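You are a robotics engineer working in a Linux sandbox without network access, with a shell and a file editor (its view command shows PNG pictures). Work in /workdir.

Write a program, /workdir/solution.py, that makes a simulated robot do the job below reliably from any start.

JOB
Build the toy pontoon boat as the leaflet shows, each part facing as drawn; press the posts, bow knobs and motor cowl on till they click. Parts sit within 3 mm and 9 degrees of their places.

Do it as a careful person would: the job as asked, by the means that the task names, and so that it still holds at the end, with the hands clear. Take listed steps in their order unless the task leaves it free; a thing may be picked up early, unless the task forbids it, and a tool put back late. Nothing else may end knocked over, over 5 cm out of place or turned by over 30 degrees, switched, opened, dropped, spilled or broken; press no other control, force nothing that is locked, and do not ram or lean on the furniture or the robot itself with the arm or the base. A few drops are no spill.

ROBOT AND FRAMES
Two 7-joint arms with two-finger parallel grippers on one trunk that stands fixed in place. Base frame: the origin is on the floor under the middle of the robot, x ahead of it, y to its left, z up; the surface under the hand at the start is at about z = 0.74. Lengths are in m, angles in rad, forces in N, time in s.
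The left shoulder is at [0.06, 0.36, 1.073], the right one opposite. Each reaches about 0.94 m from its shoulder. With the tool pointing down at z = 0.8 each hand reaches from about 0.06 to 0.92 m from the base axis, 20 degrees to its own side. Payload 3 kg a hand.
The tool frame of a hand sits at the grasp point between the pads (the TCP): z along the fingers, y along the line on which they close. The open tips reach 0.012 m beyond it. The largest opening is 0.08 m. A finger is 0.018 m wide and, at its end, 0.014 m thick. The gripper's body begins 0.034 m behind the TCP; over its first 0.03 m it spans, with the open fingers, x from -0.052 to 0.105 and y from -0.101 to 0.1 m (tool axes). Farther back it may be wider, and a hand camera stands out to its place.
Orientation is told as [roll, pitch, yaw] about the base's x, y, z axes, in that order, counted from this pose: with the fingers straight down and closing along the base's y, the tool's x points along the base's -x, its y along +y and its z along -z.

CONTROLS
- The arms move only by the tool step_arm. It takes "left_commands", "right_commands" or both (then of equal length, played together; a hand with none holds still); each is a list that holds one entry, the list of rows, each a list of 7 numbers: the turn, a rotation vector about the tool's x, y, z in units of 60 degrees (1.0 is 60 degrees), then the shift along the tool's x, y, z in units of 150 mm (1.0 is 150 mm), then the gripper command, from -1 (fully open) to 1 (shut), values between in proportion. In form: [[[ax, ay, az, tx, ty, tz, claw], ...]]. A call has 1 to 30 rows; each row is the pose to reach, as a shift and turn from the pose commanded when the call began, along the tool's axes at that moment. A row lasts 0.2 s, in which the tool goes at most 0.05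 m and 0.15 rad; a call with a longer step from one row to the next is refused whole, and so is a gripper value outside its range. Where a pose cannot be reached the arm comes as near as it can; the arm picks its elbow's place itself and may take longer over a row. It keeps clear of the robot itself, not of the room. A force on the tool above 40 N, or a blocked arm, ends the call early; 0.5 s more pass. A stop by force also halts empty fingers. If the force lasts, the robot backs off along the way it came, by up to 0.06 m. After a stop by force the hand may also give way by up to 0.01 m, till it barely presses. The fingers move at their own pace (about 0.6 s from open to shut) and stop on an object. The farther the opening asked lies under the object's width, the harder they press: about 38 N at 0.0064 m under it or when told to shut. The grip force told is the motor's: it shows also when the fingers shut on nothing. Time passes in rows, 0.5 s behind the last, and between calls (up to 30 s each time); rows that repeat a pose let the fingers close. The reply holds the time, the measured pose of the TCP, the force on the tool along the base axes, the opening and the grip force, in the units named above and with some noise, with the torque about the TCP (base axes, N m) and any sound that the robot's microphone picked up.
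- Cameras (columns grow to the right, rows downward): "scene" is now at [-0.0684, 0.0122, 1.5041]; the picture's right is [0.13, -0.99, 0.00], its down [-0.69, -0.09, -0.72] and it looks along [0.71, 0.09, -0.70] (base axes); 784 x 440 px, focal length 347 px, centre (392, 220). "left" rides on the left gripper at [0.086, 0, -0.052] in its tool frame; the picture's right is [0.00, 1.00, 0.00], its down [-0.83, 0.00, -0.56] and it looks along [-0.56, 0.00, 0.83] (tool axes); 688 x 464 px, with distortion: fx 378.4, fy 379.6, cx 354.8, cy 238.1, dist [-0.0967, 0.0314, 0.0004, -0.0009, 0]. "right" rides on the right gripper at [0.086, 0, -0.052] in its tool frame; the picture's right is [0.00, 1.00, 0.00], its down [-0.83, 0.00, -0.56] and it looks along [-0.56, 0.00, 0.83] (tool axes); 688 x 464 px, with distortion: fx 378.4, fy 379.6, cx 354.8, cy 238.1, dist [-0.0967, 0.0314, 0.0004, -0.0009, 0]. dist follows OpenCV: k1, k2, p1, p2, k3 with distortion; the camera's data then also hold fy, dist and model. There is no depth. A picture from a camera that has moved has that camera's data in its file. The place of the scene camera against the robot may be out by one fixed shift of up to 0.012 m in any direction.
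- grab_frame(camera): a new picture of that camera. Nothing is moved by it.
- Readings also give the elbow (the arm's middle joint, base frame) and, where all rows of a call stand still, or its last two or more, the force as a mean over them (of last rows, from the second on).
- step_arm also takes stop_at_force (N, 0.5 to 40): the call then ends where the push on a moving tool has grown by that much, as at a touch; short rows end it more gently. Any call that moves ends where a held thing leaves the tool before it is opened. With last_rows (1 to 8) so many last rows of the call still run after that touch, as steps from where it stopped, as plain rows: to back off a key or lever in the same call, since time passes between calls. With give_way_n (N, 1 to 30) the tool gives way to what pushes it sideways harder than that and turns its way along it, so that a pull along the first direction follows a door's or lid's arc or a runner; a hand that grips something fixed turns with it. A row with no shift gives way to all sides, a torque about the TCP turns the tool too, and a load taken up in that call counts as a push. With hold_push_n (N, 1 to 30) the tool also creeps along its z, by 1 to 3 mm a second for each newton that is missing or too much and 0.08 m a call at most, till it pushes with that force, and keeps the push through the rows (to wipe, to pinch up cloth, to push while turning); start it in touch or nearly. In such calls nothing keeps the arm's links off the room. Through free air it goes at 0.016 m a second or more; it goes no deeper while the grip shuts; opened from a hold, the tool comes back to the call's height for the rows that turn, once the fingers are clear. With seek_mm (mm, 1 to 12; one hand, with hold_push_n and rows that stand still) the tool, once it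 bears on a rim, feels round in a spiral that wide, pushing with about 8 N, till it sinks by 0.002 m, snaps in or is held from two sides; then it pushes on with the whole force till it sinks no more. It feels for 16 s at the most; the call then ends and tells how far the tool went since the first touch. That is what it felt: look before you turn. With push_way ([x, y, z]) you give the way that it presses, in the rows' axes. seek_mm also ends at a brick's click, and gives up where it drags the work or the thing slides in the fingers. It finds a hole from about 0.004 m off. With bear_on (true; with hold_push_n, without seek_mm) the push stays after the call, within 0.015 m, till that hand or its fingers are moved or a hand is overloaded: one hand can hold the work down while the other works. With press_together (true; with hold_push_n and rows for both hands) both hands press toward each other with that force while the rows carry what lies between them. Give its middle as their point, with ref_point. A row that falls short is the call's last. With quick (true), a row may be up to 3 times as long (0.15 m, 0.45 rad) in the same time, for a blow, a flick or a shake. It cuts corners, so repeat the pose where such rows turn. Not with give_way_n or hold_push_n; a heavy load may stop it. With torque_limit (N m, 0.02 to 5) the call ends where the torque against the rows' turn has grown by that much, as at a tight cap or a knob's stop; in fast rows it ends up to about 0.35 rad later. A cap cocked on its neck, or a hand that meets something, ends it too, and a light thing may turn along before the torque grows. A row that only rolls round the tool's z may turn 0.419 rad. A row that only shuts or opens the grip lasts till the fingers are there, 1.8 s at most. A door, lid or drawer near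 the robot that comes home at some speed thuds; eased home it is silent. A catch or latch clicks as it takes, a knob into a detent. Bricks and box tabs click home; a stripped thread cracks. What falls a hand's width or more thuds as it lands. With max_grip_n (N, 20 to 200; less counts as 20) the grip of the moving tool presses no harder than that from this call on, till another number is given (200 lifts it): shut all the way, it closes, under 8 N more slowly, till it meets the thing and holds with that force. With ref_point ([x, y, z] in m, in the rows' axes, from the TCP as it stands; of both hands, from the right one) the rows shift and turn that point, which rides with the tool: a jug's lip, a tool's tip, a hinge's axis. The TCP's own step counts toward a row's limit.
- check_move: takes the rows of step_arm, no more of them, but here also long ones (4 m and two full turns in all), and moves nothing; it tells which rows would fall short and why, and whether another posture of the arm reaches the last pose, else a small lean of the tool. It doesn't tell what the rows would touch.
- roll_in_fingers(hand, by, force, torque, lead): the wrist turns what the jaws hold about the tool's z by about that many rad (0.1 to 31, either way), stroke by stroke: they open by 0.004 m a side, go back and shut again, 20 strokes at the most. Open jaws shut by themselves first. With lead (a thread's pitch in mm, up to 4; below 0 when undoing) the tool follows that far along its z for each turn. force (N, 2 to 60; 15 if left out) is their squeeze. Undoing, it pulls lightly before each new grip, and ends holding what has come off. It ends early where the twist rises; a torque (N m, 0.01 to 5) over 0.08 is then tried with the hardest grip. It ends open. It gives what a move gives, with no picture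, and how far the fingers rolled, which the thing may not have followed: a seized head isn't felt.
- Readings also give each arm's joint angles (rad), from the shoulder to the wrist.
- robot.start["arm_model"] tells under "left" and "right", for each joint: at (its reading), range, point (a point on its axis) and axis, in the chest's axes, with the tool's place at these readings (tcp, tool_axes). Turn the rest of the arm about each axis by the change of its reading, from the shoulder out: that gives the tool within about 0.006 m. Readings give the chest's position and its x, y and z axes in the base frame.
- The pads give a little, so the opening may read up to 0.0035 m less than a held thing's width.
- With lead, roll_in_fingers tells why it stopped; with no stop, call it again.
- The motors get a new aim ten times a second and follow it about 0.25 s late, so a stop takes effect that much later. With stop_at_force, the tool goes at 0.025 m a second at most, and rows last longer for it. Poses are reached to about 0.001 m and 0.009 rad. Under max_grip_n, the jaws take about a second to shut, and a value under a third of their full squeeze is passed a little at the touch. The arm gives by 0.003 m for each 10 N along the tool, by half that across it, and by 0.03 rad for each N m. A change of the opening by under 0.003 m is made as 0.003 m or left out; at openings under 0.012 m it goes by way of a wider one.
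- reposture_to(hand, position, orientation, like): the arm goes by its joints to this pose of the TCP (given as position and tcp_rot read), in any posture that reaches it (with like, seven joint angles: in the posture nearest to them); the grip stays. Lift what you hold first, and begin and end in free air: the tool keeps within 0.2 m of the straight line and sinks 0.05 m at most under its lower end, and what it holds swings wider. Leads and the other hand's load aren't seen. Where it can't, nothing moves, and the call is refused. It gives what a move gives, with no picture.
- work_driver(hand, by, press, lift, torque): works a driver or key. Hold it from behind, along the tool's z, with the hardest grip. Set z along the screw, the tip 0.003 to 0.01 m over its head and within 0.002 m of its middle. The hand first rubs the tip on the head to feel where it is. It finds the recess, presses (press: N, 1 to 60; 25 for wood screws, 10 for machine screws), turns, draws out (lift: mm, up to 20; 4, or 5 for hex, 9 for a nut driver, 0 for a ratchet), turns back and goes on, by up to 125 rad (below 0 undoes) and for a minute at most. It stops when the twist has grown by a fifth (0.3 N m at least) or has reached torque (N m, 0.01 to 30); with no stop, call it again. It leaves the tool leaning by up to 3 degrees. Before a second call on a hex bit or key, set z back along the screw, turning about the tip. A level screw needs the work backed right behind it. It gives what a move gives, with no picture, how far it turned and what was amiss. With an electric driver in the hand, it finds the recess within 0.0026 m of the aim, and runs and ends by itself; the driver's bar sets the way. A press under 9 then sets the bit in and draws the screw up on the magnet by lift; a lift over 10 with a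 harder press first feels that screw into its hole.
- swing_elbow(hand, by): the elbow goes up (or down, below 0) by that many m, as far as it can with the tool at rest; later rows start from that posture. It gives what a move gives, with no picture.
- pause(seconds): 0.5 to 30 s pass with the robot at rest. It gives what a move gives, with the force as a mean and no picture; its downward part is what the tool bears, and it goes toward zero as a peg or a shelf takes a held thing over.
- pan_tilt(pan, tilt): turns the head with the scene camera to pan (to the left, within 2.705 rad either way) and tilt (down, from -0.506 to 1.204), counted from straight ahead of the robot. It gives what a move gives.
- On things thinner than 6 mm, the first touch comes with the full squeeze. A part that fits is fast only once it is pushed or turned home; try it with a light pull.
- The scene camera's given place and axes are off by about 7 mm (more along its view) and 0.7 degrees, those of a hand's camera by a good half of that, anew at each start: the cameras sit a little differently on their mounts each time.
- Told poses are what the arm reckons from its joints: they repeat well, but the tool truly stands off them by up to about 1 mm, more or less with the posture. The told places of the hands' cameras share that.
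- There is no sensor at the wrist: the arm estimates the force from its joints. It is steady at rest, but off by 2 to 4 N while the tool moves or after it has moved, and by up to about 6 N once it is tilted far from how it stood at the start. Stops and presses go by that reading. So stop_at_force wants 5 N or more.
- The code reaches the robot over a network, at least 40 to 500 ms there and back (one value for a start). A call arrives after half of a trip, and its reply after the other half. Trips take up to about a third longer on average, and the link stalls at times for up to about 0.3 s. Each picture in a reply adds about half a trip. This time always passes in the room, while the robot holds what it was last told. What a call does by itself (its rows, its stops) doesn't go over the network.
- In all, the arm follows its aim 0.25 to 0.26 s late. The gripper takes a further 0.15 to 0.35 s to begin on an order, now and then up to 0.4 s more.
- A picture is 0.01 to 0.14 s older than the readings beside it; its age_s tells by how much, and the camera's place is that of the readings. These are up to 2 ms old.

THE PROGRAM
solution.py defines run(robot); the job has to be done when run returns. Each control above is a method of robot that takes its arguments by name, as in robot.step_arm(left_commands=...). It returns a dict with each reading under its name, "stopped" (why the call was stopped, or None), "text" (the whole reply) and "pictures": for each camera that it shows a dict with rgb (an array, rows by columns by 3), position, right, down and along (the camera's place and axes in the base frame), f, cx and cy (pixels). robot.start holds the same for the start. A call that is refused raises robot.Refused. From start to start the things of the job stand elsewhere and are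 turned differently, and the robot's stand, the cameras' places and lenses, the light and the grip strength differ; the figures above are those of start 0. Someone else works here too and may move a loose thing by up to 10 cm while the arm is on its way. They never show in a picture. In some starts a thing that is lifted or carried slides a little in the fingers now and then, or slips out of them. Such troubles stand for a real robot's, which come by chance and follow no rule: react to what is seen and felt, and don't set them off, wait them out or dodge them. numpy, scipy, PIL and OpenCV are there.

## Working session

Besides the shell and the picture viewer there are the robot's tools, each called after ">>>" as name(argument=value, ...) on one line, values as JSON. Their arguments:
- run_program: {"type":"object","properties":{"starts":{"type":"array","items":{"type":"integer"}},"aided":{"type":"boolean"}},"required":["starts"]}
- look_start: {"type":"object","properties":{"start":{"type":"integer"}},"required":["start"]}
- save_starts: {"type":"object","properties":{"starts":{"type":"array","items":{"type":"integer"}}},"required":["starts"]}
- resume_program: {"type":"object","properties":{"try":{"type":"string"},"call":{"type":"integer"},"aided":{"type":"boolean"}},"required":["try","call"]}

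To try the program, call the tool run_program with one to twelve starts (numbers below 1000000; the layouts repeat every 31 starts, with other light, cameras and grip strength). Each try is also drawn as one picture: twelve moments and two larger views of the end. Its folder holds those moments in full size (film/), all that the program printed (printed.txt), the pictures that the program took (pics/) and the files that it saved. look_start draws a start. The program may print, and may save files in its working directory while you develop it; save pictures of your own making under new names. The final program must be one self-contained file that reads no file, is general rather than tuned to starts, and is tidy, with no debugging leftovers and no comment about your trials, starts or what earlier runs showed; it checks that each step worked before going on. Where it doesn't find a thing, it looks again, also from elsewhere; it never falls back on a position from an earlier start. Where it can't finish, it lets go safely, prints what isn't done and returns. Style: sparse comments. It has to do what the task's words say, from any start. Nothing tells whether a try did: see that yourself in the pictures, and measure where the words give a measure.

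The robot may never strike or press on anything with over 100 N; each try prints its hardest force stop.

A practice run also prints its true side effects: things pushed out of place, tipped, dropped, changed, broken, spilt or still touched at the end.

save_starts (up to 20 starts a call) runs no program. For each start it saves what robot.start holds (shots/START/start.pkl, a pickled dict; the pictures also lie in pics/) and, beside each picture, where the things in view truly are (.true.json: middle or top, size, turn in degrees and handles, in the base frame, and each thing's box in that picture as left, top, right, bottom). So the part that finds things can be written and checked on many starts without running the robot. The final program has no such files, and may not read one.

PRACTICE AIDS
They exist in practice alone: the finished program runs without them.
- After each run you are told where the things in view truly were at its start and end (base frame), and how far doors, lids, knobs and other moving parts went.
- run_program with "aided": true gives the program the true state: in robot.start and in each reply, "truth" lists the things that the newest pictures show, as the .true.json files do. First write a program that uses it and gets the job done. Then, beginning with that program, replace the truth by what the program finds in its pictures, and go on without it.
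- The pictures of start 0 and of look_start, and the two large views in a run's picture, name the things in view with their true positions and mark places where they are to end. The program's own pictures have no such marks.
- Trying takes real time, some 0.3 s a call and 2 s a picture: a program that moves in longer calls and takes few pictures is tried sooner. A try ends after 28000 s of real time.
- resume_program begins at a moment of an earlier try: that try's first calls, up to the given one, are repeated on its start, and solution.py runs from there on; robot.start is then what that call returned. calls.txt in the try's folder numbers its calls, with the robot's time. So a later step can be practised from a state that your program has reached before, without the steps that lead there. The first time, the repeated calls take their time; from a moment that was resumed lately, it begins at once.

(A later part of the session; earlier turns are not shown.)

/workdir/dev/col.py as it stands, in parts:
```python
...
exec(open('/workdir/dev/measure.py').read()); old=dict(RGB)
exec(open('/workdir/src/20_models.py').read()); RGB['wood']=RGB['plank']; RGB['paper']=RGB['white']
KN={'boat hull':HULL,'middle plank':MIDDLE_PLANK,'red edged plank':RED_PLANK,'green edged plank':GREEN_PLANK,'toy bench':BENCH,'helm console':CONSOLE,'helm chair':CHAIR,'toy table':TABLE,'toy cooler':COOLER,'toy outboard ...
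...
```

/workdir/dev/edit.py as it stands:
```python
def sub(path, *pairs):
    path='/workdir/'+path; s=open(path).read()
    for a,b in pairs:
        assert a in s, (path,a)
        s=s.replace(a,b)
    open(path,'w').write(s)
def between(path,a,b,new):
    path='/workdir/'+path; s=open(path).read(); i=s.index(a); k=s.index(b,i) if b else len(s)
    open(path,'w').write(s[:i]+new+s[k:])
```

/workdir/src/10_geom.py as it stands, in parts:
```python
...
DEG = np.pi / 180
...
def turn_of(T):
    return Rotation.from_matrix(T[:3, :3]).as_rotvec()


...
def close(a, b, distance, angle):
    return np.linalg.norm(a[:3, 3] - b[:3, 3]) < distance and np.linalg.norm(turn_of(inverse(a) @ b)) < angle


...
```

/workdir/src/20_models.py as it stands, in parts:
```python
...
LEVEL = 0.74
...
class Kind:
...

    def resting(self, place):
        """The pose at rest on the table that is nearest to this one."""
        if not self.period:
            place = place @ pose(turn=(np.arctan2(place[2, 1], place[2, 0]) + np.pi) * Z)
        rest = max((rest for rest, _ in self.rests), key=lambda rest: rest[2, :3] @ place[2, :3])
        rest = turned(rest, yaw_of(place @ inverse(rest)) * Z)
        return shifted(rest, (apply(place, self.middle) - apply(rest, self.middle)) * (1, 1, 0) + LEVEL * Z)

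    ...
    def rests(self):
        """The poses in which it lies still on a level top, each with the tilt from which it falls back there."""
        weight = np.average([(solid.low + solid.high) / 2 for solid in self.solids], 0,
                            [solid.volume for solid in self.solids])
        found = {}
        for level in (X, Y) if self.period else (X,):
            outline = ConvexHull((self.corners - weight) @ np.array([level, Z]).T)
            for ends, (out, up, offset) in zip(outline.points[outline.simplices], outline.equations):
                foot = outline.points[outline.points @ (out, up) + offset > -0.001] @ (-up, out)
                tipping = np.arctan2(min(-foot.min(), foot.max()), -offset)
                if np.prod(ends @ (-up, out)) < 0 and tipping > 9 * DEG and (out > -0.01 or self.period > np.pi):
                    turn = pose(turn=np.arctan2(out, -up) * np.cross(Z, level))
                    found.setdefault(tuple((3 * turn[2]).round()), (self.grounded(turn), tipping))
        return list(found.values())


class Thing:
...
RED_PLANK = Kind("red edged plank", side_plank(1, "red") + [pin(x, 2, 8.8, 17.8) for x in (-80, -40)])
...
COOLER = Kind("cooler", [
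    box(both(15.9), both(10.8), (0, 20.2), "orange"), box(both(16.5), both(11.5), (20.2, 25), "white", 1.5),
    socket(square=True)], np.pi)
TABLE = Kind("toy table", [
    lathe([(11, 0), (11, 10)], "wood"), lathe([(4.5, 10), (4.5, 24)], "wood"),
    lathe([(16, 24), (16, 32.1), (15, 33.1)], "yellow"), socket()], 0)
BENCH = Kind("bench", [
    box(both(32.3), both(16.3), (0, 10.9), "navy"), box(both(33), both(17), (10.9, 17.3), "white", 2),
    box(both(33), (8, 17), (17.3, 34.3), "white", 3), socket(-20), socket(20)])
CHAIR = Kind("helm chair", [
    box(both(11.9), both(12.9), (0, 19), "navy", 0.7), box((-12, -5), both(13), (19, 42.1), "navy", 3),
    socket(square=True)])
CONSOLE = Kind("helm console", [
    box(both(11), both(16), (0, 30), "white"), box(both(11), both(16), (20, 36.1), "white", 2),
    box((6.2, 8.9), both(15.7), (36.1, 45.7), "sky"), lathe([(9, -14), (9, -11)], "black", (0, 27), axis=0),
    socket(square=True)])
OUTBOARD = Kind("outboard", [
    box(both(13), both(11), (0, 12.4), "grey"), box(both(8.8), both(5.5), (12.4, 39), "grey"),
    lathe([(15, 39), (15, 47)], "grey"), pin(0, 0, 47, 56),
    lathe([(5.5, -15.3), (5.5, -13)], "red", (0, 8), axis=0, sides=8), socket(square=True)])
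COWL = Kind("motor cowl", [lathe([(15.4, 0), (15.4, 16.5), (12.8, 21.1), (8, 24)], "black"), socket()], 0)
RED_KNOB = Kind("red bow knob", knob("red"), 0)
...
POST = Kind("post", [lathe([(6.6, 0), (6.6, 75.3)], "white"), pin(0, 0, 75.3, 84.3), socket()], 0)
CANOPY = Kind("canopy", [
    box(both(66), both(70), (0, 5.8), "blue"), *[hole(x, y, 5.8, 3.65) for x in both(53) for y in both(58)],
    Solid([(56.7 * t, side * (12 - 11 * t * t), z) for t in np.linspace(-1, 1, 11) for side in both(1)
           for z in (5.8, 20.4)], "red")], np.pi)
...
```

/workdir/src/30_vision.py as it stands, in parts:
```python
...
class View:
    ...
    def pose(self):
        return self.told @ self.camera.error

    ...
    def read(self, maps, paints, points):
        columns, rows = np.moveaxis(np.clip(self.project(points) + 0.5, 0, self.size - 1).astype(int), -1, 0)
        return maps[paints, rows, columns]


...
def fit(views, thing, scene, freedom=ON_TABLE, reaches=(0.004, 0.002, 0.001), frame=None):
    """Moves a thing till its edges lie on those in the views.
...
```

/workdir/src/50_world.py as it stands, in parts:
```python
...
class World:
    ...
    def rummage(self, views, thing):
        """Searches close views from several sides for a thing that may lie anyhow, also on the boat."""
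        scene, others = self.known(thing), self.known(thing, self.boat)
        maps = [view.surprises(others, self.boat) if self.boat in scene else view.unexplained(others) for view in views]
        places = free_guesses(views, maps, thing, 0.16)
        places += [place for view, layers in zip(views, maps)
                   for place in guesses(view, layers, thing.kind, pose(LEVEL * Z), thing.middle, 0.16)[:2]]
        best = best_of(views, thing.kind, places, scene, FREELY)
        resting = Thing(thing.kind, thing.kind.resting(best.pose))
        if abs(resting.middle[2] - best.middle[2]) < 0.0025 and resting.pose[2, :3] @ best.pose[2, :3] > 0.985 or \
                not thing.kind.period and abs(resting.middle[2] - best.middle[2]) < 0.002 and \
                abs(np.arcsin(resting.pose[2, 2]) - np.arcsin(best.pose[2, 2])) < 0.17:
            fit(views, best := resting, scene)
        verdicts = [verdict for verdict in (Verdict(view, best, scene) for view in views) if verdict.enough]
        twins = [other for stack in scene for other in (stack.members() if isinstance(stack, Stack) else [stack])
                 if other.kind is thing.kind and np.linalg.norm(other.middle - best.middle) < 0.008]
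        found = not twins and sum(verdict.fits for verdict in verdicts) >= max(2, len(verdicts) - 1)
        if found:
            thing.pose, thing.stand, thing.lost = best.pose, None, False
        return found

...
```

```bash
cd /workdir && cat dev/hooks.py dev/drops.py dev/lib.py dev/t_rum.py dev/l.sh dev/show.py dev/edit.py; ls runs | tail -20
```

```text
# ---- dev hooks
import pickle, time as _time, traceback
np.set_printoptions(precision=2, suppress=True, linewidth=200)
_n, _calls, _log = [0], [0], open('log.txt', 'w')
def log(*a):
    print('[%d]' % _calls[0], *a, file=_log, flush=True)
def _vs(v): return 'sh%.2f c%.2f p%.2f e%.2f f%.2f' % (v.shown, v.colour, v.worst_paint, v.edges, v.fringe) + ('' if v.fits else ' BAD')
class _Robot:
    def __init__(s, r): s.r, s.start, s.Refused = r, r.start, r.Refused
    def __getattr__(s, name):
        def call(**kw):
            _calls[0] += 1
            out = getattr(s.r, name)(**kw); s.last = out
            extra = [l for l in out['text'].split('\n') if (':' not in l[:24] or 'sound' in l or 'heard' in l) and 'joints allow' not in l and not l.startswith('stopped')]
            if name != 'grab_frame' and (extra or out['stopped']): log('   ', name, (out['stopped'] or '')[:70], extra)
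            return out
        return call
def _state(job):
    w = job.world
    return dict(things=[(t.base.name, t.pose, [(k.name, s) for k, s in t.pieces] if isinstance(t, Stack) else None, t.stand, t.lost) for t in w.things], bare=np.packbits(w.bare),
                arms=[(a.camera.error, a.camera.calibrated, a.pose, a.opening, a.offset, a.grip and tuple(a.grip), w.things.index(a.held) if a.held else None) for a in job.arms], active=job.active and job.active.side, call=_calls[0])
def _restore(job, st):
    w = job.world; kinds = {k.name: k for k in globals().values() if isinstance(k, Kind)}; w.things = []
    for name, p, pieces, stand, *flags in st['things']:
        t = {'leaflet': w.leaflet, 'hull': w.boat, 'post rack': w.rack}.get(name) or Thing(kinds[name])
        t.pose = p; w.things.append(t)
        if pieces: t.arrange([(kinds[k], s) for k, s in pieces], t.kind.period if len(pieces) == len(t.pieces) else 2 * np.pi)
        t.stand = stand; t.lost = bool(flags and flags[0])
    w.bare = np.unpackbits(st['bare'])[:w.bare.size].reshape(w.bare.shape) > 0
    for a, (e, c, p, o, off, g, h) in zip(job.arms, st['arms']):
        a.camera.error, a.camera.calibrated, a.pose, a.opening, a.offset, a.grip, a.held = e, c, p, o, off, g if not isinstance(g, tuple) else Grip(*g), None if h is None else w.things[h]
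        if a.side == st['active']: job.active = a
    _calls[0] = st['call']; job.todo = STEPS[len(w.boat.pieces) - 1:]
_job = [None]
def _wrap(cls, name, before=None, after=None):
    orig = getattr(cls, name)
    def f(self, *a, **k):
        if before: before(self, *a, **k)
        out = orig(self, *a, **k)
        if after: after(out, self, *a, **k)
        return out
    setattr(cls, name, f)
def _after_view(v, arm):
    _n[0] += 1; pic = dict(arm.robot.last['pictures'][arm.side]); pic['rgb'] = cv2.imencode('.png', pic['rgb'])[1]
    pickle.dump(dict(pic=pic, side=arm.side, width=float(arm.read('width')), state=_state(_job[0])), open('v%03d.pkl' % _n[0], 'wb'))
    log('view', _n[0], arm.side, (v.tool[:3, 3] * 1e3).round(1), 'q', arm.read('joint angles'), 'w %.1f' % (1e3 * arm.read('width')), 'cpu %.0f' % _time.process_time())
_wrap(Arm, 'view', after=_after_view)
_wrap(World, 'take_in', after=lambda o, w, v: log('   known', len(w.known()), 'traces', len(v.camera.traces), v.camera.error[:3, 3] * 1e3, turn_of(v.camera.error) / DEG))
def _pl(job, thing, plan):
    lean = np.linalg.norm(lean_of(thing.pose @ plan.grip.pose)) / DEG
    log('pick', thing.kind.name, plan.arm.side, 'at', (thing.pose[:3, 3] * 1e3).round(), 'yaw %.0f' % (yaw_of(thing.pose) / DEG), 'cost %.2f lean %.0f open %.0f' % (plan.cost, lean, plan.opening * 1e3), 'grip', plan.grip.pose[:3, 3] * 1e3, 'to', (plan.goal[:3, 3] * 1e3).round(), '%.0f' % (yaw_of(plan.goal) / DEG))
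_wrap(Job, 'pick', _pl, lambda o, job, thing, plan: log('   picked', o, 'w %.1f' % (1e3 * plan.arm.read('width')), plan.arm.read('ft_force')))
_g, _s, _z = [None], [None, None], [0]
def _bh(job, arm): _g[0] = arm.grip.pose
def _ah(v, job, arm):
    h, v.hand = v.hand, Thing(v.hand.pieces[0][0], v.tool)
    d = inverse(arm.grip.pose) @ _g[0]; vd = Verdict(v, arm.held, job.world.known(arm.held)); v.hand = h
    log('   in hand moved', d[:3, 3] * 1e3, turn_of(d) / DEG, _vs(vd))
_wrap(Job, 'look_held', _bh, _ah)
def _at(seat, job, views, step):
    view = views[-1]; _s[0] = seat; _s[1] = view
    held = next((a.held for a in job.arms if a.held), None); vd = Verdict(view, job.world.boat, job.world.known(job.world.boat))
    log('   seat', seat[:3, 3] * 1e3, '%.2f' % (yaw_of(seat) / DEG), 'local', (seat - job.world.boat.pose @ step.seat)[:2, 3] * 1e3, _vs(vd))
_wrap(Job, 'seat_in', after=_at)
_wrap(Job, 'hunt', lambda job, t: log('HUNT', t.kind.name))
_wrap(World, 'rummage', after=lambda o, w, views, t: log('   rummaged', _n[0], w.things.index(t), t.kind.name, o, (t.middle * 1e3).round(), t.pose[2, :3], ' '.join('%.2f/%.2f' % (v.colour, v.edges) for v in (Verdict(view, t, w.known(t)) for view in views))))
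def _bm(job, step):
    i = next(i for i, s in enumerate(STEPS) if s is step); log('STEP', i, step.kind.name)
    pickle.dump(_state(job), open('s%02d.pkl' % i, 'wb'))
_wrap(Job, 'mount', _bm)
_wrap(Job, 'line_up', after=lambda o, *a: _z.__setitem__(0, o[2, 3]))
_wrap(Arm, 'push_down', after=lambda o, arm, by, force, step: log('   push %d N to %.1f' % (force, 1e3 * (o - _z[0])), arm.clicked))
_wrap(Arm, 'take', after=lambda o, arm, t, g: o and log('   took off by', (inverse(g.pose) @ arm.grip.pose)[:3, 3] * 1e3, 'z %.1f' % (t.pose[2, 3] * 1e3)))
_wrap(Arm, 'straighten', lambda arm: log('   park', arm.side, arm.read('joint angles')), lambda o, arm: log('   parked', arm.read('joint angles'), arm.read('position')))
def _ac(o, job, step, t, *a):
    off = inverse(_s[0]) @ t.pose; log('   check', o, off[:3, 3] * 1e3, turn_of(off) / DEG, _vs(Verdict(_s[1], t, job.world.known(t))))
_wrap(Job, 'seated', after=_ac)
_wrap(Trouble, '__init__', lambda t, *a: log('TROUBLE', *a))
_wrap(Job, '__init__', after=lambda o, job, r: _job.__setitem__(0, job))
_run = run
def run(robot):
    try: _run(_Robot(robot))
    except Exception: log(traceback.format_exc()); print(traceback.format_exc()[-900:])


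# ---- dev: let go of each part once on its way, to practise the recovery
_rng = np.random.default_rng(); _drop = dict(done=set(), mode=None)
def _let_fall(arm, poses):
    rows = []
    for goal in poses + poses[-1:] * 2:
        st = inverse(arm.pose) @ goal
        rows.append([*(turn_of(st) / (60 * DEG)).tolist(), *(st[:3, 3] / 0.15).tolist(), 1.0])
    for r in rows[-4:]: r[6] = float(1 - 2 * min(WIDE, arm.grip.width + 0.006) / WIDE)
    arm.reply = arm.robot.step_arm(**{arm.side + '_commands': [rows]}); arm.pose = arm.measured()
    t = arm.held; t.pose = arm.pose @ inverse(arm.grip.pose); arm.held, t.lost, arm.opening = None, True, arm.grip.width + 0.006
    log('DROP', t.kind.name, _drop['mode'], (t.middle * 1e3).round()); _drop['mode'] = None
    raise Trouble('dropped')
def _arm_drop(job, step, plan):
    if step not in _drop['done']:
        _drop['done'].add(step); _drop['mode'] = _rng.choice(['travel', 'travel', 'high', 'high', 'low']); _drop['looks'] = 0
_wrap(Job, 'fit_on', _arm_drop)
_travel0, _look0 = Job.travel, Job.look_held
def _travel(job, arm, goal):
    if arm.held and _drop['mode'] == 'travel':
        poses = job.route(arm, goal); poses = poses[:max(3, len(poses) - int(_rng.integers(1, 12)))]
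        if len(poses) > 20: arm.play(poses[:-20])
        _let_fall(arm, poses[-20:])
    return _travel0(job, arm, goal)
def _look(job, arm):
    if _drop['mode'] in ('high', 'low'):
        _drop['looks'] += 1
        if _drop['looks'] == (1 if _drop['mode'] == 'high' else 2): _let_fall(arm, [arm.pose] * 2)
    return _look0(job, arm)
Job.travel, Job.look_held = _travel, _look
def _build(job):
    job.insist(job.survey); job.insist(job.make_yard)
    for step in STEPS:
        for k in range(5):
            try:
                job.let_go(); job.mount(step); break
            except Trouble as e:
                a = job.active
                if a and not a.held: a.glide(shifted(a.pose, np.clip(0.9 - a.pose[2, 3], 0, 0.05) * Z))
                if 'nowhere' in str(e) or 'no way' in str(e) or k == 4:
                    log('GIVEN UP', step.kind.name); print('given up', step.kind.name, e)
                    if a and a.held: break
                    t = job.part_for(step)
                    if t.lost: job.world.things.remove(t)
                    else: t.kind = Kind('junk', t.kind.solids)
                    break
Job.build = _build
import pickle,glob,json,time,sys
for _f in sorted(glob.glob('/workdir/src/*.py')): exec(compile(open(_f).read(),_f,'exec'))
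np.set_printoptions(precision=3,suppress=True,linewidth=200)
KN={'boat hull':HULL,'middle plank':MIDDLE_PLANK,'red edged plank':RED_PLANK,'green edged plank':GREEN_PLANK,'toy bench':BENCH,'helm console':CONSOLE,'helm chair':CHAIR,'toy table':TABLE,'toy cooler':COOLER,'toy outboard':OUTBOARD,'boat canopy':CANOPY,'motor cowl':COWL,'red bow knob':RED_KNOB,'green bow knob':GREEN_KNOB}
def overlay(view,scene,sc=2,fing=True):
    im=cv2.resize(np.clip(view.rgb*[112,135,112]-12,0,255).astype(np.uint8),None,fx=sc,fy=sc,interpolation=cv2.INTER_CUBIC)[:,:,::-1].copy()
    for t in scene:
        tr=Trace(view,t,[o for o in scene if o is not t],0.001)
        for u,w in zip(view.project(apply(t.pose,tr.points)),tr.weight): cv2.circle(im,tuple(int(a) for a in np.round((u+.5)*sc-.5)),1,(255,0,255) if w else (0,0,0),-1)
    if fing:
        for s in view.hand.kind.solids: cv2.polylines(im,[cv2.convexHull(((view.project(apply(view.tool,s.corners))+.5)*sc).astype(np.int32))],True,(0,255,255),1)
    return im[::-1,::-1].copy()
def truth(s): return json.load(open(f'/workdir/shots/{s%31}/pics/000_scene.true.json'))['things']
def loadview(f,cams):
    d=pickle.load(open(f,'rb')); return View(d['pic'],cams[d['side']],d['width']),d
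def errs(w,s):
    out=[]
    for t in w.known():
        k=HULL if t is w.boat else t.kind; c=[a for a in truth(s) if KN[a['name']] is k]
        if c:
            a=min(c,key=lambda a:np.linalg.norm(t.pose[:2,3]-a['centre'][:2])); e=(t.pose[:2,3]-a['centre'][:2])*1e3; dy=wrap(yaw_of(t.pose)-a['yaw']*DEG,k.period)/DEG if k.period else 0
            out.append(f'{k.name[:9]} {e[0]:.1f},{e[1]:.1f},{dy:.0f}')
        else: out.append(f'{t.kind.name} {t.pose[:2,3]} {yaw_of(t.pose)/DEG:.0f}')
    return ' | '.join(out)
class FakeRobot:
    def __init__(s,n=0): s.start=pickle.load(open(f'/workdir/shots/{n}/start.pkl','rb'))
def loadworld(s):
    d=pickle.load(open(f'/workdir/tmp/world{s}.pkl','rb')); w=World(); w.bare=d['bare']
    for t,p in zip(w.things,d['poses']): t.pose=pose((*p[:2,3],LEVEL),yaw_of(p)*Z)
    return w
def topview(w,extra=(),sc=600):
    im=np.full((int(.75*sc),int(1.65*sc),3),40,np.uint8); px=lambda P:np.column_stack([(1.0-P[:,1])*sc,(1.15-P[:,0])*sc]).astype(np.int32)
    im[cv2.resize(w.bare.astype(np.uint8)[::-1,::-1],im.shape[1::-1],interpolation=cv2.INTER_NEAREST)>0]=(70,90,70)
    for t in w.known():
        for s_,p in zip(t.kind.solids,t.kind.paints): cv2.fillConvexPoly(im,cv2.convexHull(px(apply(t.pose,s_.corners))),np.clip(COLOURS[p]*[112,135,112],0,255)[::-1].tolist())
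    for k,T in extra: cv2.polylines(im,[cv2.convexHull(px(apply(T,k.corners)))],True,(255,0,255),1)
    for y in(.36,-.36): cv2.circle(im,tuple(px(np.array([[.06,y,0]]))[0].tolist()),int(.8*sc),(0,255,255),1)
    return im
_h=open('/workdir/dev/hooks.py').read(); _calls=[0]; exec(_h[_h.index('def _restore'):_h.index('_job = [None]')])
def load(run,n):
    d=pickle.load(open(glob.glob(f'/workdir/runs/{run:03d}_*/v{n:03d}.pkl')[0] if isinstance(run,int) else f'/workdir/runs/{run}/v{n:03d}.pkl','rb'))
    job=Job(FakeRobot(0)); _restore(job,d['state']); arm=job.left if d['side']=='left' else job.right
    pic=dict(d['pic']); pic['rgb']=cv2.imdecode(pic['rgb'],1); return job,arm,View(pic,arm.camera,d['width'])
def vs(v): return 'sh%.2f c%.2f p%.2f e%.2f f%.2f s%.2f %s'%(v.shown,v.colour,v.worst_paint,v.edges,v.fringe,v.score,v.good)
def sheet(ims,cols=2):
    while len(ims)%cols: ims.append(np.zeros_like(ims[0]))
    cv2.imwrite('/workdir/tmp/m.png',np.vstack([np.hstack(ims[i:i+cols]) for i in range(0,len(ims),cols)]))
# t_rum.py RUN thing-index|name last-view [more views...] : rummage offline
exec(open('/workdir/dev/lib.py').read())
def rum(run,ns,key,at=None):
    L=[load(run,n) for n in ns]; job=L[-1][0]; w=job.world; views=[l[2] for l in L]
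    t=w.things[key] if isinstance(key,int) else [t for t in w.things if t.kind.name==key][0]
    if at is not None: t.pose=shifted(t.pose,np.array(at)-t.middle)
    t0=time.time(); ok=w.rummage(views,t)
    print(run,ns[-1],t.kind.name,ok,(t.middle*1e3).round(),t.pose[2,:3].round(2),' '.join('%.2f/%.2f'%(v.colour,v.edges) for v in (Verdict(v,t,w.known(t)) for v in views)),'%.0fs'%(time.time()-t0),flush=True)
    return w,t,views
if sys.argv[0].endswith('t_rum.py'):
    rum('015_start9',[34,35,36],'red edged plank',(.705,.319,.81))
    j,a,v=load('015_start3',73); i=[i for i,t in enumerate(j.world.things) if t.lost][0]
    w,t,views=rum('015_start3',[73,74,75],i,(.8,0,.81))
#!/bin/bash
# l.sh RUNDIR : short log
grep -v " view \|  seat \|picked True\|as muc \[\]$\|as much \[\]$\|as mu \[\]$\|took off\|  park\|known\|heard: snap" /workdir/runs/$1*/log.txt -h | awk '!/in hand/ || /BAD/' | cut -c1-${2:-140}
# show.py RUN scale n n n ... (negative n: no overlay)
exec(open('/workdir/dev/lib.py').read())
run=sys.argv[1]; run=int(run) if run.isdigit() else run; ims=[]
for n in map(int,sys.argv[3:]):
    job,arm,v=load(run,abs(n)); ims.append(overlay(v,job.world.known(job.world.leaflet) if n>0 else [],float(sys.argv[2]),n>0)); cv2.putText(ims[-1],str(abs(n)),(5,20),0,.7,(0,255,255),2)
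sheet(ims,1 if len(ims)==1 else 2 if len(ims)<5 else 3)
def sub(path, *pairs):
    path='/workdir/'+path; s=open(path).read()
    for a,b in pairs:
        assert a in s, (path,a)
        s=s.replace(a,b)
    open(path,'w').write(s)
def between(path,a,b,new):
    path='/workdir/'+path; s=open(path).read(); i=s.index(a); k=s.index(b,i) if b else len(s)
    open(path,'w').write(s[:i]+new+s[k:])
002_start1
003_start0
005_start0
006_start4
007_start7
008_start4
009_start6
010_start0
010_start3
010_start6
010_start9
011_start0
012_start0
013_start0
014_start0
015_start1
015_start3
015_start9
```

```bash
cd /workdir && rm dev/drops.py && cat > tmp/e.py <<'EOF'
exec(open('/workdir/dev/edit.py').read())
sub('src/20_models.py',
('''    def resting(self, place):
        """The pose at rest on the table that is nearest to this one."""
        if not self.period:
            place = place @ pose(turn=(np.arctan2(place[2, 1], place[2, 0]) + np.pi) * Z)
''','''    def unspun(self, place):
        """The same pose, with the x axis of a round kind turned down."""
        return place if self.period else place @ pose(turn=np.arctan2(-place[2, 1], -place[2, 0]) * Z)

    def resting(self, place):
        """The pose at rest on the table that is nearest to this one."""
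        place = self.unspun(place)
'''),
('(out > -0.01 or self.period > np.pi)','(out > -0.01 or self.period)'))
between('src/50_world.py','        resting = Thing(thing.kind, thing.kind.resting','        verdicts = [verdict','''        best.pose, resting = thing.kind.unspun(best.pose), thing.kind.resting(best.pose)
        if close(pose(best.middle, turn_of(best.pose)), resting @ pose(thing.kind.middle), 0.0025, 0.17):
            best.pose = resting
            fit(views, best, scene)
''')
sub('src/50_world.py',('close(pose(best.middle, turn_of(best.pose)), resting @','close(best.pose @ pose(thing.kind.middle), resting @'))
EOF
python3 tmp/e.py && ./build.sh dev/hooks.py && timeout 300 python3 - <<'EOF'
exec(open('/workdir/dev/lib.py').read())
for k in (COOLER,TABLE,BENCH,CHAIR,CONSOLE,OUTBOARD,COWL,RED_KNOB,POST,CANOPY,RED_PLANK):
    print(k.name,[(r[2,:3].round(2).tolist(),round(t/DEG)) for r,t in k.rests])
    for r,_ in k.rests:
        p=pose((.7,.1,LEVEL),.7*Z)@r@pose(turn=(0 if k.period else 1.3)*Z)
        assert close(k.unspun(p),k.resting(p),1e-4,1e-3),(k.name,r)
EOF
```

```text
cooler [([-1.0, 0.0, 0.03], 37), ([1.0, 0.0, 0.03], 37), ([0.0, 0.0, 1.0], 52), ([-0.0, 0.0, -1.0], 52), ([0.0, -1.0, 0.03], 48), ([0.0, 1.0, 0.03], 48)]
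toy table [([-0.98, 0.0, 0.2], 25), ([0.0, 0.0, 1.0], 29), ([0.0, 0.0, -1.0], 49)]
bench [([-0.0, 0.0, -1.0], 55), ([1.0, 0.0, 0.05], 17), ([-1.0, 0.0, 0.05], 17), ([0.0, 0.0, 1.0], 69), ([0.0, 1.0, 0.05], 16), ([0.0, -1.0, 0.05], 38), ([0.0, 0.55, -0.83], 46)]
helm chair [([1.0, 0.0, 0.0], 56), ([-1.0, 0.0, 0.0], 18), ([-0.79, 0.0, -0.62], 23), ([0.0, 0.0, 1.0], 34), ([0.0, 1.0, 0.0], 48), ([0.0, -1.0, 0.0], 48), ([-0.0, -0.0, -1.0], 24)]
helm console [([0.43, 0.0, -0.9], 16), ([-1.0, 0.0, 0.0], 54), ([0.99, 0.0, 0.16], 18), ([0.0, 0.0, 1.0], 28), ([-0.0, -0.0, -1.0], 32), ([0.0, 1.0, 0.0], 52), ([0.0, -1.0, 0.0], 52)]
outboard [([-1.0, 0.0, 0.05], 58), ([1.0, 0.0, -0.01], 55), ([0.0, 0.0, 1.0], 29), ([0.0, 0.99, 0.1], 59), ([0.0, -0.99, 0.1], 59)]
motor cowl [([-1.0, 0.0, 0.0], 16), ([0.0, 0.0, -1.0], 34), ([0.0, 0.0, 1.0], 52)]
red bow knob [([-1.0, 0.0, 0.0], 34), ([0.0, 0.0, -1.0], 25), ([0.0, 0.0, 1.0], 41), ([-0.55, 0.0, -0.83], 9)]
post [([-1.0, 0.0, 0.0], 80), ([0.0, 0.0, 1.0], 10)]
canopy [([0.0, 0.0, 1.0], 86), ([-0.0, 0.0, -1.0], 75)]
red edged plank [([0.0, 0.0, 1.0], 88), ([0.0, 0.0, -1.0], 81), ([0.0, 1.0, 0.0], 10), ([0.0, -1.0, 0.0], 10), ([0.0, 0.35, -0.94], 27), ([-0.0, -0.41, -0.91], 14)]
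```

>>> run_program(starts=[2,4,5,7])

```text
start 2: the program ran to its end; ended at 902 s after 376 calls; force stops 0; side effects: none; picture: runs/016_start2/film.png
truly, at the start (base frame, m): boat hull middle [0.803, 0.179, 0.768], turned -86.0 degrees; middle plank middle [0.746, 0.408, 0.749], turned -5.0 degrees; red edged plank middle [0.757, 0.625, 0.749], turned 16.0 degrees; green edged plank middle [0.658, 0.496, 0.749], turned -3.0 degrees; toy bench middle [0.675, -0.064, 0.757], turned -58.0 degrees; toy bench middle [0.638, 0.024, 0.757], turned -100.0 degrees; toy bench middle [0.756, -0.117, 0.757], turned -102.0 degrees; helm console middle [0.849, -0.106, 0.763], turned -78.0 degrees; helm chair middle [0.648, -0.137, 0.761], turned -92.0 degrees; toy table middle [0.746, -0.233, 0.756], turned -67.0 degrees; toy cooler middle [0.867, -0.285, 0.752], turned -93.0 degrees; toy outboard middle [0.765, -0.298, 0.768], turned -69.0 degrees; boat canopy middle [0.626, 0.238, 0.75], turned 2.0 degrees; motor cowl middle [0.671, -0.269, 0.752], turned -117.0 degrees; red bow knob middle [0.579, -0.111, 0.748], turned -62.0 degrees; green bow knob middle [0.547, -0.151, 0.748], turned -114.0 degrees
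truly, at the end (base frame, m): boat hull middle [0.682, 0.219, 0.768], turned -35.0 degrees; middle plank middle [0.689, 0.214, 0.787], turned -35.0 degrees; red edged plank middle [0.718, 0.255, 0.787], turned -35.0 degrees; green edged plank middle [0.769, 0.41, 0.749], turned -30.0 degrees; toy bench middle [0.675, -0.064, 0.757], turned -58.0 degrees; toy bench middle [0.638, 0.024, 0.757], turned -100.0 degrees; toy bench middle [0.756, -0.117, 0.757], turned -102.0 degrees; helm console middle [0.849, -0.106, 0.763], turned -78.0 degrees; helm chair middle [0.648, -0.137, 0.761], turned -92.0 degrees; toy table middle [0.746, -0.233, 0.756], turned -67.0 degrees; toy cooler middle [0.867, -0.285, 0.752], turned -93.0 degrees; toy outboard middle [0.765, -0.298, 0.768], turned -69.0 degrees; boat canopy middle [0.605, 0.739, 0.75], turned -90.0 degrees; motor cowl middle [0.671, -0.269, 0.752], turned -117.0 degrees; canopy post middle [0.559, 0.113, 0.79], turned -86.0 degrees; canopy post middle [0.562, 0.067, 0.79], turned -86.0 degrees
Stopped, as the boat is not in sight. Not mounted: green edged plank, cooler, toy table, bench, bench, bench, helm chair, helm console, outboard, green bow knob, red bow knob, motor cowl, post, post, post, post, canopy.

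start 4: the program ran to its end; ended at 1751 s after 826 calls; force stops 0; side effects: none; picture: runs/016_start4/film.png
truly, at the start (base frame, m): boat hull middle [0.784, 0.121, 0.768], turned -92.0 degrees; middle plank middle [0.67, 0.353, 0.749], turned 0.0 degrees; red edged plank middle [0.772, 0.619, 0.749], turned -12.0 degrees; green edged plank middle [0.712, 0.475, 0.749], turned 0.0 degrees; toy bench middle [0.649, -0.113, 0.757], turned -84.0 degrees; toy bench middle [0.753, -0.129, 0.757], turned -77.0 degrees; toy bench middle [0.826, -0.106, 0.757], turned -78.0 degrees; helm console middle [0.824, -0.215, 0.763], turned -100.0 degrees; helm chair middle [0.743, -0.207, 0.761], turned -90.0 degrees; toy table middle [0.665, -0.242, 0.756], turned -108.0 degrees; toy cooler middle [0.843, -0.271, 0.752], turned -62.0 degrees; toy outboard middle [0.771, -0.284, 0.768], turned -78.0 degrees; boat canopy middle [0.601, 0.218, 0.75], turned -5.0 degrees; motor cowl middle [0.578, -0.238, 0.752], turned -122.0 degrees; red bow knob middle [0.582, -0.111, 0.748], turned -79.0 degrees; green bow knob middle [0.637, -0.192, 0.748], turned -111.0 degrees
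truly, at the end (base frame, m): boat hull middle [0.688, 0.21, 0.768], turned -10.0 degrees; middle plank middle [0.697, 0.208, 0.787], turned -10.0 degrees; red edged plank middle [0.705, 0.258, 0.787], turned -10.0 degrees; green edged plank middle [0.688, 0.159, 0.787], turned -10.0 degrees; toy bench middle [0.647, 0.27, 0.804], turned -10.0 degrees; toy bench middle [0.762, 0.25, 0.804], turned -10.0 degrees; toy bench middle [0.744, 0.147, 0.804], turned 170.0 degrees; helm console middle [0.653, 0.167, 0.81], turned -10.0 degrees; helm chair middle [0.611, 0.175, 0.808], turned -10.0 degrees; toy table middle [0.753, 0.198, 0.803], turned 66.0 degrees; toy cooler middle [0.618, 0.222, 0.799], turned 170.0 degrees; toy outboard middle [0.536, 0.237, 0.78], turned -10.0 degrees; boat canopy middle [0.638, 0.219, 0.873], turned 170.0 degrees; motor cowl middle [0.536, 0.237, 0.811], turned -133.0 degrees; red bow knob middle [0.818, 0.245, 0.796], turned -148.0 degrees; green bow knob middle [0.798, 0.131, 0.796], turned -93.0 degrees

start 5: the program ran to its end; ended at 2050 s after 896 calls; force stops 0; side effects: none; picture: runs/016_start5/film.png
truly, at the start (base frame, m): boat hull middle [0.774, 0.12, 0.768], turned -90.0 degrees; middle plank middle [0.734, 0.406, 0.749], turned 1.0 degrees; red edged plank middle [0.733, 0.625, 0.749], turned 5.0 degrees; green edged plank middle [0.662, 0.486, 0.749], turned -2.0 degrees; toy bench middle [0.643, -0.124, 0.757], turned -105.0 degrees; toy bench middle [0.753, -0.11, 0.757], turned -79.0 degrees; toy bench middle [0.811, -0.101, 0.757], turned -88.0 degrees; helm console middle [0.809, -0.18, 0.763], turned -76.0 degrees; helm chair middle [0.738, -0.202, 0.761], turned -118.0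 degrees; toy table middle [0.67, -0.21, 0.756], turned -96.0 degrees; toy cooler middle [0.821, -0.245, 0.752], turned -89.0 degrees; toy outboard middle [0.763, -0.281, 0.768], turned -63.0 degrees; boat canopy middle [0.615, 0.281, 0.75], turned -4.0 degrees; motor cowl middle [0.614, -0.232, 0.752], turned -76.0 degrees; red bow knob middle [0.566, -0.125, 0.748], turned -87.0 degrees; green bow knob middle [0.583, -0.056, 0.748], turned -96.0 degrees
truly, at the end (base frame, m): boat hull middle [0.692, 0.27, 0.768], turned 0.0 degrees; middle plank middle [0.7, 0.27, 0.787], turned 0.0 degrees; red edged plank middle [0.701, 0.32, 0.787], turned 0.0 degrees; green edged plank middle [0.7, 0.22, 0.787], turned 0.0 degrees; toy bench middle [0.641, 0.322, 0.804], turned 0.0 degrees; toy bench middle [0.759, 0.322, 0.804], turned 0.0 degrees; toy bench middle [0.758, 0.218, 0.804], turned -180.0 degrees; helm console middle [0.665, 0.222, 0.81], turned 0.0 degrees; helm chair middle [0.621, 0.222, 0.808], turned 0.0 degrees; toy table middle [0.758, 0.27, 0.803], turned 81.0 degrees; toy cooler middle [0.62, 0.269, 0.799], turned 180.0 degrees; toy outboard middle [0.537, 0.27, 0.78], turned 0.0 degrees; boat canopy middle [0.643, 0.507, 0.75], turned 89.0 degrees; motor cowl middle [0.537, 0.27, 0.811], turned -64.0 degrees; canopy post middle [0.587, 0.212, 0.829], turned -150.0 degrees; canopy post middle [0.587, 0.328, 0.829], turned -150.0 degrees
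Stopped, as the boat is not in sight. Not mounted: canopy.

start 7: the program ran to its end; ended at 989 s after 470 calls; force stops 0; side effects: none; picture: runs/016_start7/film.png
truly, at the start (base frame, m): boat hull middle [0.784, 0.138, 0.768], turned -88.0 degrees; middle plank middle [0.713, 0.395, 0.749], turned 1.0 degrees; red edged plank middle [0.75, 0.62, 0.749], turned 28.0 degrees; green edged plank middle [0.739, 0.47, 0.749], turned 0.0 degrees; toy bench middle [0.687, -0.118, 0.757], turned -100.0 degrees; toy bench middle [0.769, -0.089, 0.757], turned -81.0 degrees; toy bench middle [0.846, -0.128, 0.757], turned -84.0 degrees; helm console middle [0.896, -0.222, 0.763], turned -117.0 degrees; helm chair middle [0.755, -0.235, 0.761], turned -84.0 degrees; toy table middle [0.662, -0.215, 0.756], turned -87.0 degrees; toy cooler middle [0.858, -0.307, 0.752], turned -65.0 degrees; toy outboard middle [0.756, -0.313, 0.768], turned -91.0 degrees; boat canopy middle [0.614, 0.273, 0.75], turned -4.0 degrees; motor cowl middle [0.679, -0.288, 0.752], turned -67.0 degrees; red bow knob middle [0.654, -0.016, 0.748], turned -53.0 degrees; green bow knob middle [0.543, -0.194, 0.748], turned -122.0 degrees
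truly, at the end (base frame, m): boat hull middle [0.69, 0.235, 0.768], turned -10.0 degrees; middle plank middle [0.698, 0.234, 0.787], turned -10.0 degrees; red edged plank middle [0.706, 0.283, 0.787], turned -10.0 degrees; green edged plank middle [0.689, 0.185, 0.787], turned -10.0 degrees; toy bench middle [0.648, 0.295, 0.804], turned -10.0 degrees; toy bench middle [0.763, 0.275, 0.804], turned -10.0 degrees; toy bench middle [0.746, 0.173, 0.804], turned 170.0 degrees; helm console middle [0.896, -0.222, 0.763], turned -117.0 degrees; helm chair middle [0.612, 0.2, 0.808], turned -10.0 degrees; toy table middle [0.756, 0.224, 0.803], turned 90.0 degrees; toy cooler middle [0.62, 0.247, 0.799], turned 170.0 degrees; toy outboard middle [0.756, -0.313, 0.768], turned -91.0 degrees; boat canopy middle [0.595, 0.735, 0.75], turned 0.0 degrees; motor cowl middle [0.679, -0.288, 0.752], turned -67.0 degrees; red bow knob middle [0.654, -0.016, 0.748], turned -53.0 degrees; green bow knob middle [0.543, -0.194, 0.748], turned -122.0 degrees
Stopped, as there is no way to move the helm console. Not mounted: helm console, outboard, green bow knob, red bow knob, motor cowl, post, post, post, post, canopy.
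```

```bash
cd /workdir; dev/l.sh 016_start2 200 | head -60; echo; grep -n "seat \|view " runs/016_start2/log.txt | tail -22 | cut -c1-190
```

```text
[29] HUNT post rack
[42]    rummaged 18 2 post rack True [564.  44. 786.] [0. 0. 1.] 0.94/0.81 0.83/0.76 0.90/0.92
[42] pick canopy left at [627. 238. 740.] yaw 2 cost 5.28 lean 0 open 40 grip [ 0.  0. 20.] to [605. 740. 740.] -90
[63] pick hull left at [803. 169. 740.] yaw -86 cost 2.27 lean 0 open 34 grip [-7.  0. 38.] to [695. 295. 740.] -5
[66]    picked False w 34.2 [-1.8 -1.9 -1. ]
[66] HUNT helm chair
[73]    rummaged 25 11 helm chair False [673. 189. 761.] [0. 0. 1.] 0.03/0.01 0.03/0.00 0.03/0.00
[101]    rummaged 37 11 helm chair True [ 649. -137.  761.] [0. 0. 1.] 0.88/0.89 0.96/0.89 0.83/0.90
[101] pick hull left at [804. 171. 740.] yaw -86 cost 0.63 lean 0 open 34 grip [-7.  0. 38.] to [690. 215. 740.] -35
[122] STEP 0 middle plank
[122] pick middle plank left at [747. 408. 740.] yaw -4 cost 0.00 lean 0 open 65 grip [ 0.  0. 15.] to [690. 215. 778.] -35
[142]    push 10 N to -0.2 False
[146]    check True [-0.05 -0.38  0.19] [ 0.04  0.02 -0.03] sh0.70 c0.62 p0.27 e0.95 f0.41
[146] STEP 1 red edged plank
[146] pick red edged plank left at [759. 623. 740.] yaw 16 cost 0.00 lean 0 open 65 grip [ 0.  0. 15.] to [718. 256. 785.] -35
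[162]    push 10 N to 10.0 False
[171]    push 10 N to -0.3 False
[175]    check True [-0.07  0.64  1.12] [ 0.15  0.09 -0.01] sh0.67 c0.78 p0.57 e0.95 f0.76
[175] STEP 2 green edged plank
[175] pick green edged plank left at [659. 496. 740.] yaw -3 cost 0.00 lean 0 open 65 grip [ 0.  0. 15.] to [661. 174. 785.] -35
[190] TROUBLE the boat is not in sight
[194]    push 7 N to -44.3 False
[197] STEP 2 green edged plank
[197] HUNT hull
[204]    rummaged 58 1 hull True [685. 221. 768.] [0. 0. 1.] 0.95/0.81 0.85/0.85 0.92/0.85
[204] HUNT green edged plank
[211]    rummaged 61 4 green edged plank True [771. 410. 749.] [0. 0. 1.] 0.96/0.80 0.92/0.88 0.90/0.96
[211] pick green edged plank left at [771. 410. 740.] yaw -30 cost 0.00 lean 0 open 65 grip [ 0.  0. 15.] to [661. 174. 785.] -35
[229] TROUBLE the boat is not in sight
[232]    push 7 N to -43.3 False
[235] STEP 2 green edged plank
[235] HUNT hull
[242]    rummaged 68 1 hull True [685. 221. 768.] [0. 0. 1.] 0.94/0.75 0.86/0.87 0.92/0.84
[242] HUNT green edged plank
[249]    rummaged 71 4 green edged plank True [770. 409. 749.] [0. 0. 1.] 0.96/0.80 0.92/0.89 0.90/0.97
[249] pick green edged plank left at [770. 409. 740.] yaw -30 cost 0.00 lean 0 open 65 grip [ 0.  0. 15.] to [661. 174. 785.] -35
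[262] TROUBLE the boat is not in sight
[266]    push 7 N to -44.3 False
[269] STEP 2 green edged plank
[269] HUNT hull
[276]    rummaged 77 1 hull True [685. 221. 768.] [0. 0. 1.] 0.94/0.81 0.86/0.87 0.91/0.83
[276] HUNT green edged plank
[283]    rummaged 80 4 green edged plank True [770. 410. 749.] [0. 0. 1.] 0.95/0.80 0.92/0.88 0.89/0.96
[283] pick green edged plank left at [770. 410. 740.] yaw -30 cost 0.00 lean 0 open 65 grip [ 0.  0. 15.] to [661. 174. 785.] -35
[297] TROUBLE the boat is not in sight
[301]    push 7 N to -43.7 False
[304] STEP 2 green edged plank
[304] HUNT hull
[311]    rummaged 86 1 hull True [685. 221. 768.] [0. 0. 1.] 0.95/0.82 0.86/0.86 0.91/0.83
[311] HUNT green edged plank
[318]    rummaged 89 4 green edged plank True [770. 410. 749.] [0. 0. 1.] 0.95/0.80 0.91/0.88 0.90/0.96
[318] pick green edged plank left at [770. 410. 740.] yaw -30 cost 0.00 lean 0 open 65 grip [ 0.  0. 15.] to [661. 174. 785.] -35
[334] TROUBLE the boat is not in sight
[338]    push 7 N to -44.3 False
[341] STEP 2 green edged plank
[341] HUNT hull
[348]    rummaged 95 1 hull True [685. 221. 768.] [0. 0. 1.] 0.95/0.82 0.86/0.87 0.92/0.82
[348] HUNT green edged plank
[355]    rummaged 98 4 green edged plank True [770. 410. 749.] [0. 0. 1.] 0.95/0.84 0.92/0.85 0.89/0.96
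[355] pick green edged plank left at [770. 410. 740.] yaw -30 cost 0.00 lean 0 open 65 grip [ 0.  0. 15.] to [661. 174. 785.] -35

182:[283] view 80 left [770.6 410.1 993.1] q [-0.18  0.58  0.15  1.45 -0.09  1.12 -3.44] w 80.0 cpu 202
185:[286] view 81 left [769.2 411.1 844.6] q [ 0.2   0.81 -0.34  1.5   0.32  0.89 -0.77] w 65.1 cpu 210
186:[289] view 82 left [769.6 410.1 789.2] q [ 0.18  0.9  -0.31  1.49  0.33  0.8  -0.76] w 65.1 cpu 211
189:[297] view 83 left [662.4 173.2 841.6] q [ 0.6   0.59 -0.31  1.9   0.27  0.7  -0.48] w 48.3 cpu 212
195:[306] view 84 left [ 683.   221.2 1025.2] q [ 0.31  0.31 -0.1   1.78  0.03  1.05 -1.72] w 80.0 cpu 212
196:[308] view 85 left [ 683.3  220.6 1025.7] q [ 0.54  0.34 -0.36  1.76  0.13  1.07  0.31] w 80.0 cpu 213
197:[311] view 86 left [ 684.4  221.1 1024.8] q [ 0.14  0.31  0.09  1.77 -0.03  1.05 -3.37] w 80.0 cpu 213
200:[313] view 87 left [769.5 410.2 993.7] q [ 0.1   0.58 -0.22  1.45  0.13  1.13 -2.06] w 80.0 cpu 224
201:[315] view 88 left [768.9 408.2 992.2] q [ 0.35  0.64 -0.55  1.44  0.35  1.16 -0.08] w 80.0 cpu 224
202:[318] view 89 left [769.9 409.1 992.9] q [-0.08  0.57  0.01  1.46 -0.01  1.11 -3.48] w 80.0 cpu 225
205:[321] view 90 left [768.6 410.  845.8] q [ 0.28  0.83 -0.44  1.5   0.41  0.91 -0.81] w 65.1 cpu 234
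206:[326] view 91 left [770.  409.9 789.6] q [ 0.25  0.93 -0.4   1.48  0.44  0.82 -0.82] w 65.1 cpu 235
209:[334] view 92 left [660.7 173.7 840. ] q [ 0.71  0.61 -0.43  1.9   0.37  0.71 -0.55] w 48.3 cpu 236
215:[343] view 93 left [ 684.   220.5 1024.6] q [ 0.42  0.33 -0.22  1.76  0.07  1.07 -1.75] w 80.0 cpu 237
216:[345] view 94 left [ 683.4  220.4 1024.8] q [ 0.7   0.36 -0.53  1.77  0.2   1.07  0.27] w 80.0 cpu 237
217:[348] view 95 left [ 684.7  220.3 1025.7] q [ 0.26  0.31 -0.04  1.77  0.01  1.06 -3.4 ] w 80.0 cpu 238
220:[350] view 96 left [770.6 410.5 993.3] q [ 0.19  0.6  -0.34  1.45  0.21  1.13 -2.1 ] w 80.0 cpu 250
221:[352] view 97 left [769.6 409.1 992.2] q [ 0.43  0.69 -0.68  1.42  0.45  1.19 -0.13] w 80.0 cpu 250
222:[355] view 98 left [770.2 409.5 992.9] q [ 0.01  0.58 -0.1   1.45  0.05  1.12 -3.51] w 80.0 cpu 250
225:[358] view 99 left [769.4 410.3 845. ] q [ 0.35  0.86 -0.54  1.49  0.51  0.93 -0.86] w 65.1 cpu 259
226:[361] view 100 left [770.5 410.  790.2] q [ 0.33  0.96 -0.51  1.46  0.56  0.87 -0.88] w 65.1 cpu 260
229:[367] view 101 left [659.1 174.4 838.4] q [ 0.82  0.65 -0.54  1.9   0.48  0.73 -0.62] w 48.3 cpu 261
```

```bash
cd /workdir && for s in 4 5 7; do echo == $s; dev/l.sh 016_start$s 170 | grep -v "check True\|push 10 N to -\?[0-2]\.\|STEP\|\] pick \|push 26" | head -50; done
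```

```text
== 4
[38]    picked False w 40.1 [ 2.   1.5 -1.3]
[173]    picked False w 36.7 [-1.1  2.2 -0.9]
[280]    push 10 N to 7.6 False
[495] TROUBLE the boat is not in sight
[498]    push 7 N to -30.8 False
[501] HUNT hull
[508]    rummaged 103 1 hull True [687. 208. 786.] [0. 0. 1.] 0.90/0.84 0.91/0.85 0.88/0.87
[508] HUNT outboard
[515]    rummaged 106 4 outboard True [565. 410. 768.] [0. 0. 1.] 0.96/0.87 0.98/0.90 0.92/0.85
[533] TROUBLE the boat is not in sight
[536]    push 7 N to -31.1 False
[539] HUNT hull
[547]    rummaged 113 1 hull True [687. 207. 786.] [0. 0. 1.] 0.89/0.84 0.91/0.85 0.88/0.88
[547] HUNT outboard
[554]    rummaged 116 4 outboard True [565. 409. 768.] [0. 0. 1.] 0.96/0.90 0.96/0.83 0.89/0.88
[569] TROUBLE the boat is not in sight
[572]    push 7 N to -30.1 False
[575] HUNT hull
[583]    rummaged 123 1 hull True [687. 208. 786.] [0. 0. 1.] 0.89/0.83 0.92/0.83 0.88/0.88
[583] HUNT outboard
[590]    rummaged 126 4 outboard True [564. 410. 768.] [0. 0. 1.] 0.96/0.90 0.97/0.91 0.90/0.86
== 5
[134]    push 10 N to 10.2 False
[182]    push 10 N to 7.9 False
[190]    push 10 N to 9.1 False
[198]    push 10 N to 8.7 False
[206]    push 10 N to 9.0 False
[559]    push 10 N to 7.4 False
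[703] TROUBLE the boat is not in sight
[706]    push 7 N to -92.4 False
[709] HUNT hull
[717]    rummaged 142 1 hull True [692. 269. 806.] [0. 0. 1.] 0.87/0.83 0.89/0.87 0.85/0.83
[717] HUNT canopy
[724]    rummaged 145 3 canopy True [642. 506. 750.] [0. 0. 1.] 0.94/0.90 0.97/0.95 0.89/0.94
[740] TROUBLE the boat is not in sight
[743]    push 7 N to -93.0 False
[746] HUNT hull
[754]    rummaged 152 1 hull True [692. 269. 806.] [0. 0. 1.] 0.86/0.82 0.89/0.86 0.84/0.83
[754] HUNT canopy
[761]    rummaged 155 3 canopy True [641. 504. 750.] [0. 0. 1.] 0.94/0.91 0.97/0.95 0.89/0.94
[777] TROUBLE the boat is not in sight
[780]    push 7 N to -92.7 False
[783] HUNT hull
[791]    rummaged 162 1 hull True [692. 269. 806.] [0. 0. 1.] 0.86/0.82 0.90/0.87 0.84/0.82
[791] HUNT canopy
[798]    rummaged 165 3 canopy True [639. 505. 750.] [0. 0. 1.] 0.93/0.90 0.97/0.94 0.89/0.94
[812] TROUBLE the boat is not in sight
[815]    push 7 N to -91.7 False
[818] HUNT hull
[825]    rummaged 172 1 hull True [692. 269. 806.] [0. 0. 1.] 0.87/0.82 0.89/0.86 0.84/0.81
[825] HUNT canopy
[832]    rummaged 175 3 canopy True [641. 506. 750.] [0. 0. 1.] 0.94/0.92 0.97/0.94 0.89/0.89
[850] TROUBLE the boat is not in sight
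[853]    push 7 N to -92.7 False
[856] HUNT hull
[864]    rummaged 182 1 hull True [692. 269. 806.] [0. 0. 1.] 0.87/0.81 0.89/0.85 0.84/0.83
[864] HUNT canopy
[871]    rummaged 185 3 canopy True [640. 505. 750.] [0. 0. 1.] 0.93/0.90 0.97/0.95 0.89/0.94
[889] TROUBLE the boat is not in sight
[892]    push 7 N to -93.5 False
== 7
[29] HUNT post rack
[42]    rummaged 18 2 post rack True [563.  44. 786.] [0. 0. 1.] 0.92/0.78 0.94/0.72 0.94/0.92
[127]    push 10 N to 11.4 False
[162]    push 10 N to 10.2 False
[170]    push 10 N to -4.2 False
[297]     step_arm stopped in row 4 (right hand): the held thing left the tool; the comma []
[297] TROUBLE the bench has slipped out
[298] HUNT bench
[305]    rummaged 70 5 bench True [771. -95. 757.] [0. 0. 1.] 0.89/0.95 0.87/0.92 0.94/0.97
[337]     step_arm stopped in row 5 (left hand): the held thing left the tool; the comman []
[337] TROUBLE the bench has slipped out
[338] HUNT bench
[345]    rummaged 78 5 bench True [646. -97. 757.] [0. 0. 1.] 0.76/0.96 0.87/0.94 0.87/0.90
[464]    picked False w 47.9 [ 0.  -0.7 -0.1]
[464] TROUBLE there is no way to move the helm console
[465] TROUBLE there is no way to move the helm console
[466] TROUBLE there is no way to move the helm console
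[467] TROUBLE there is no way to move the helm console
[468] TROUBLE there is no way to move the helm console
[469] TROUBLE there is no way to move the helm console
```

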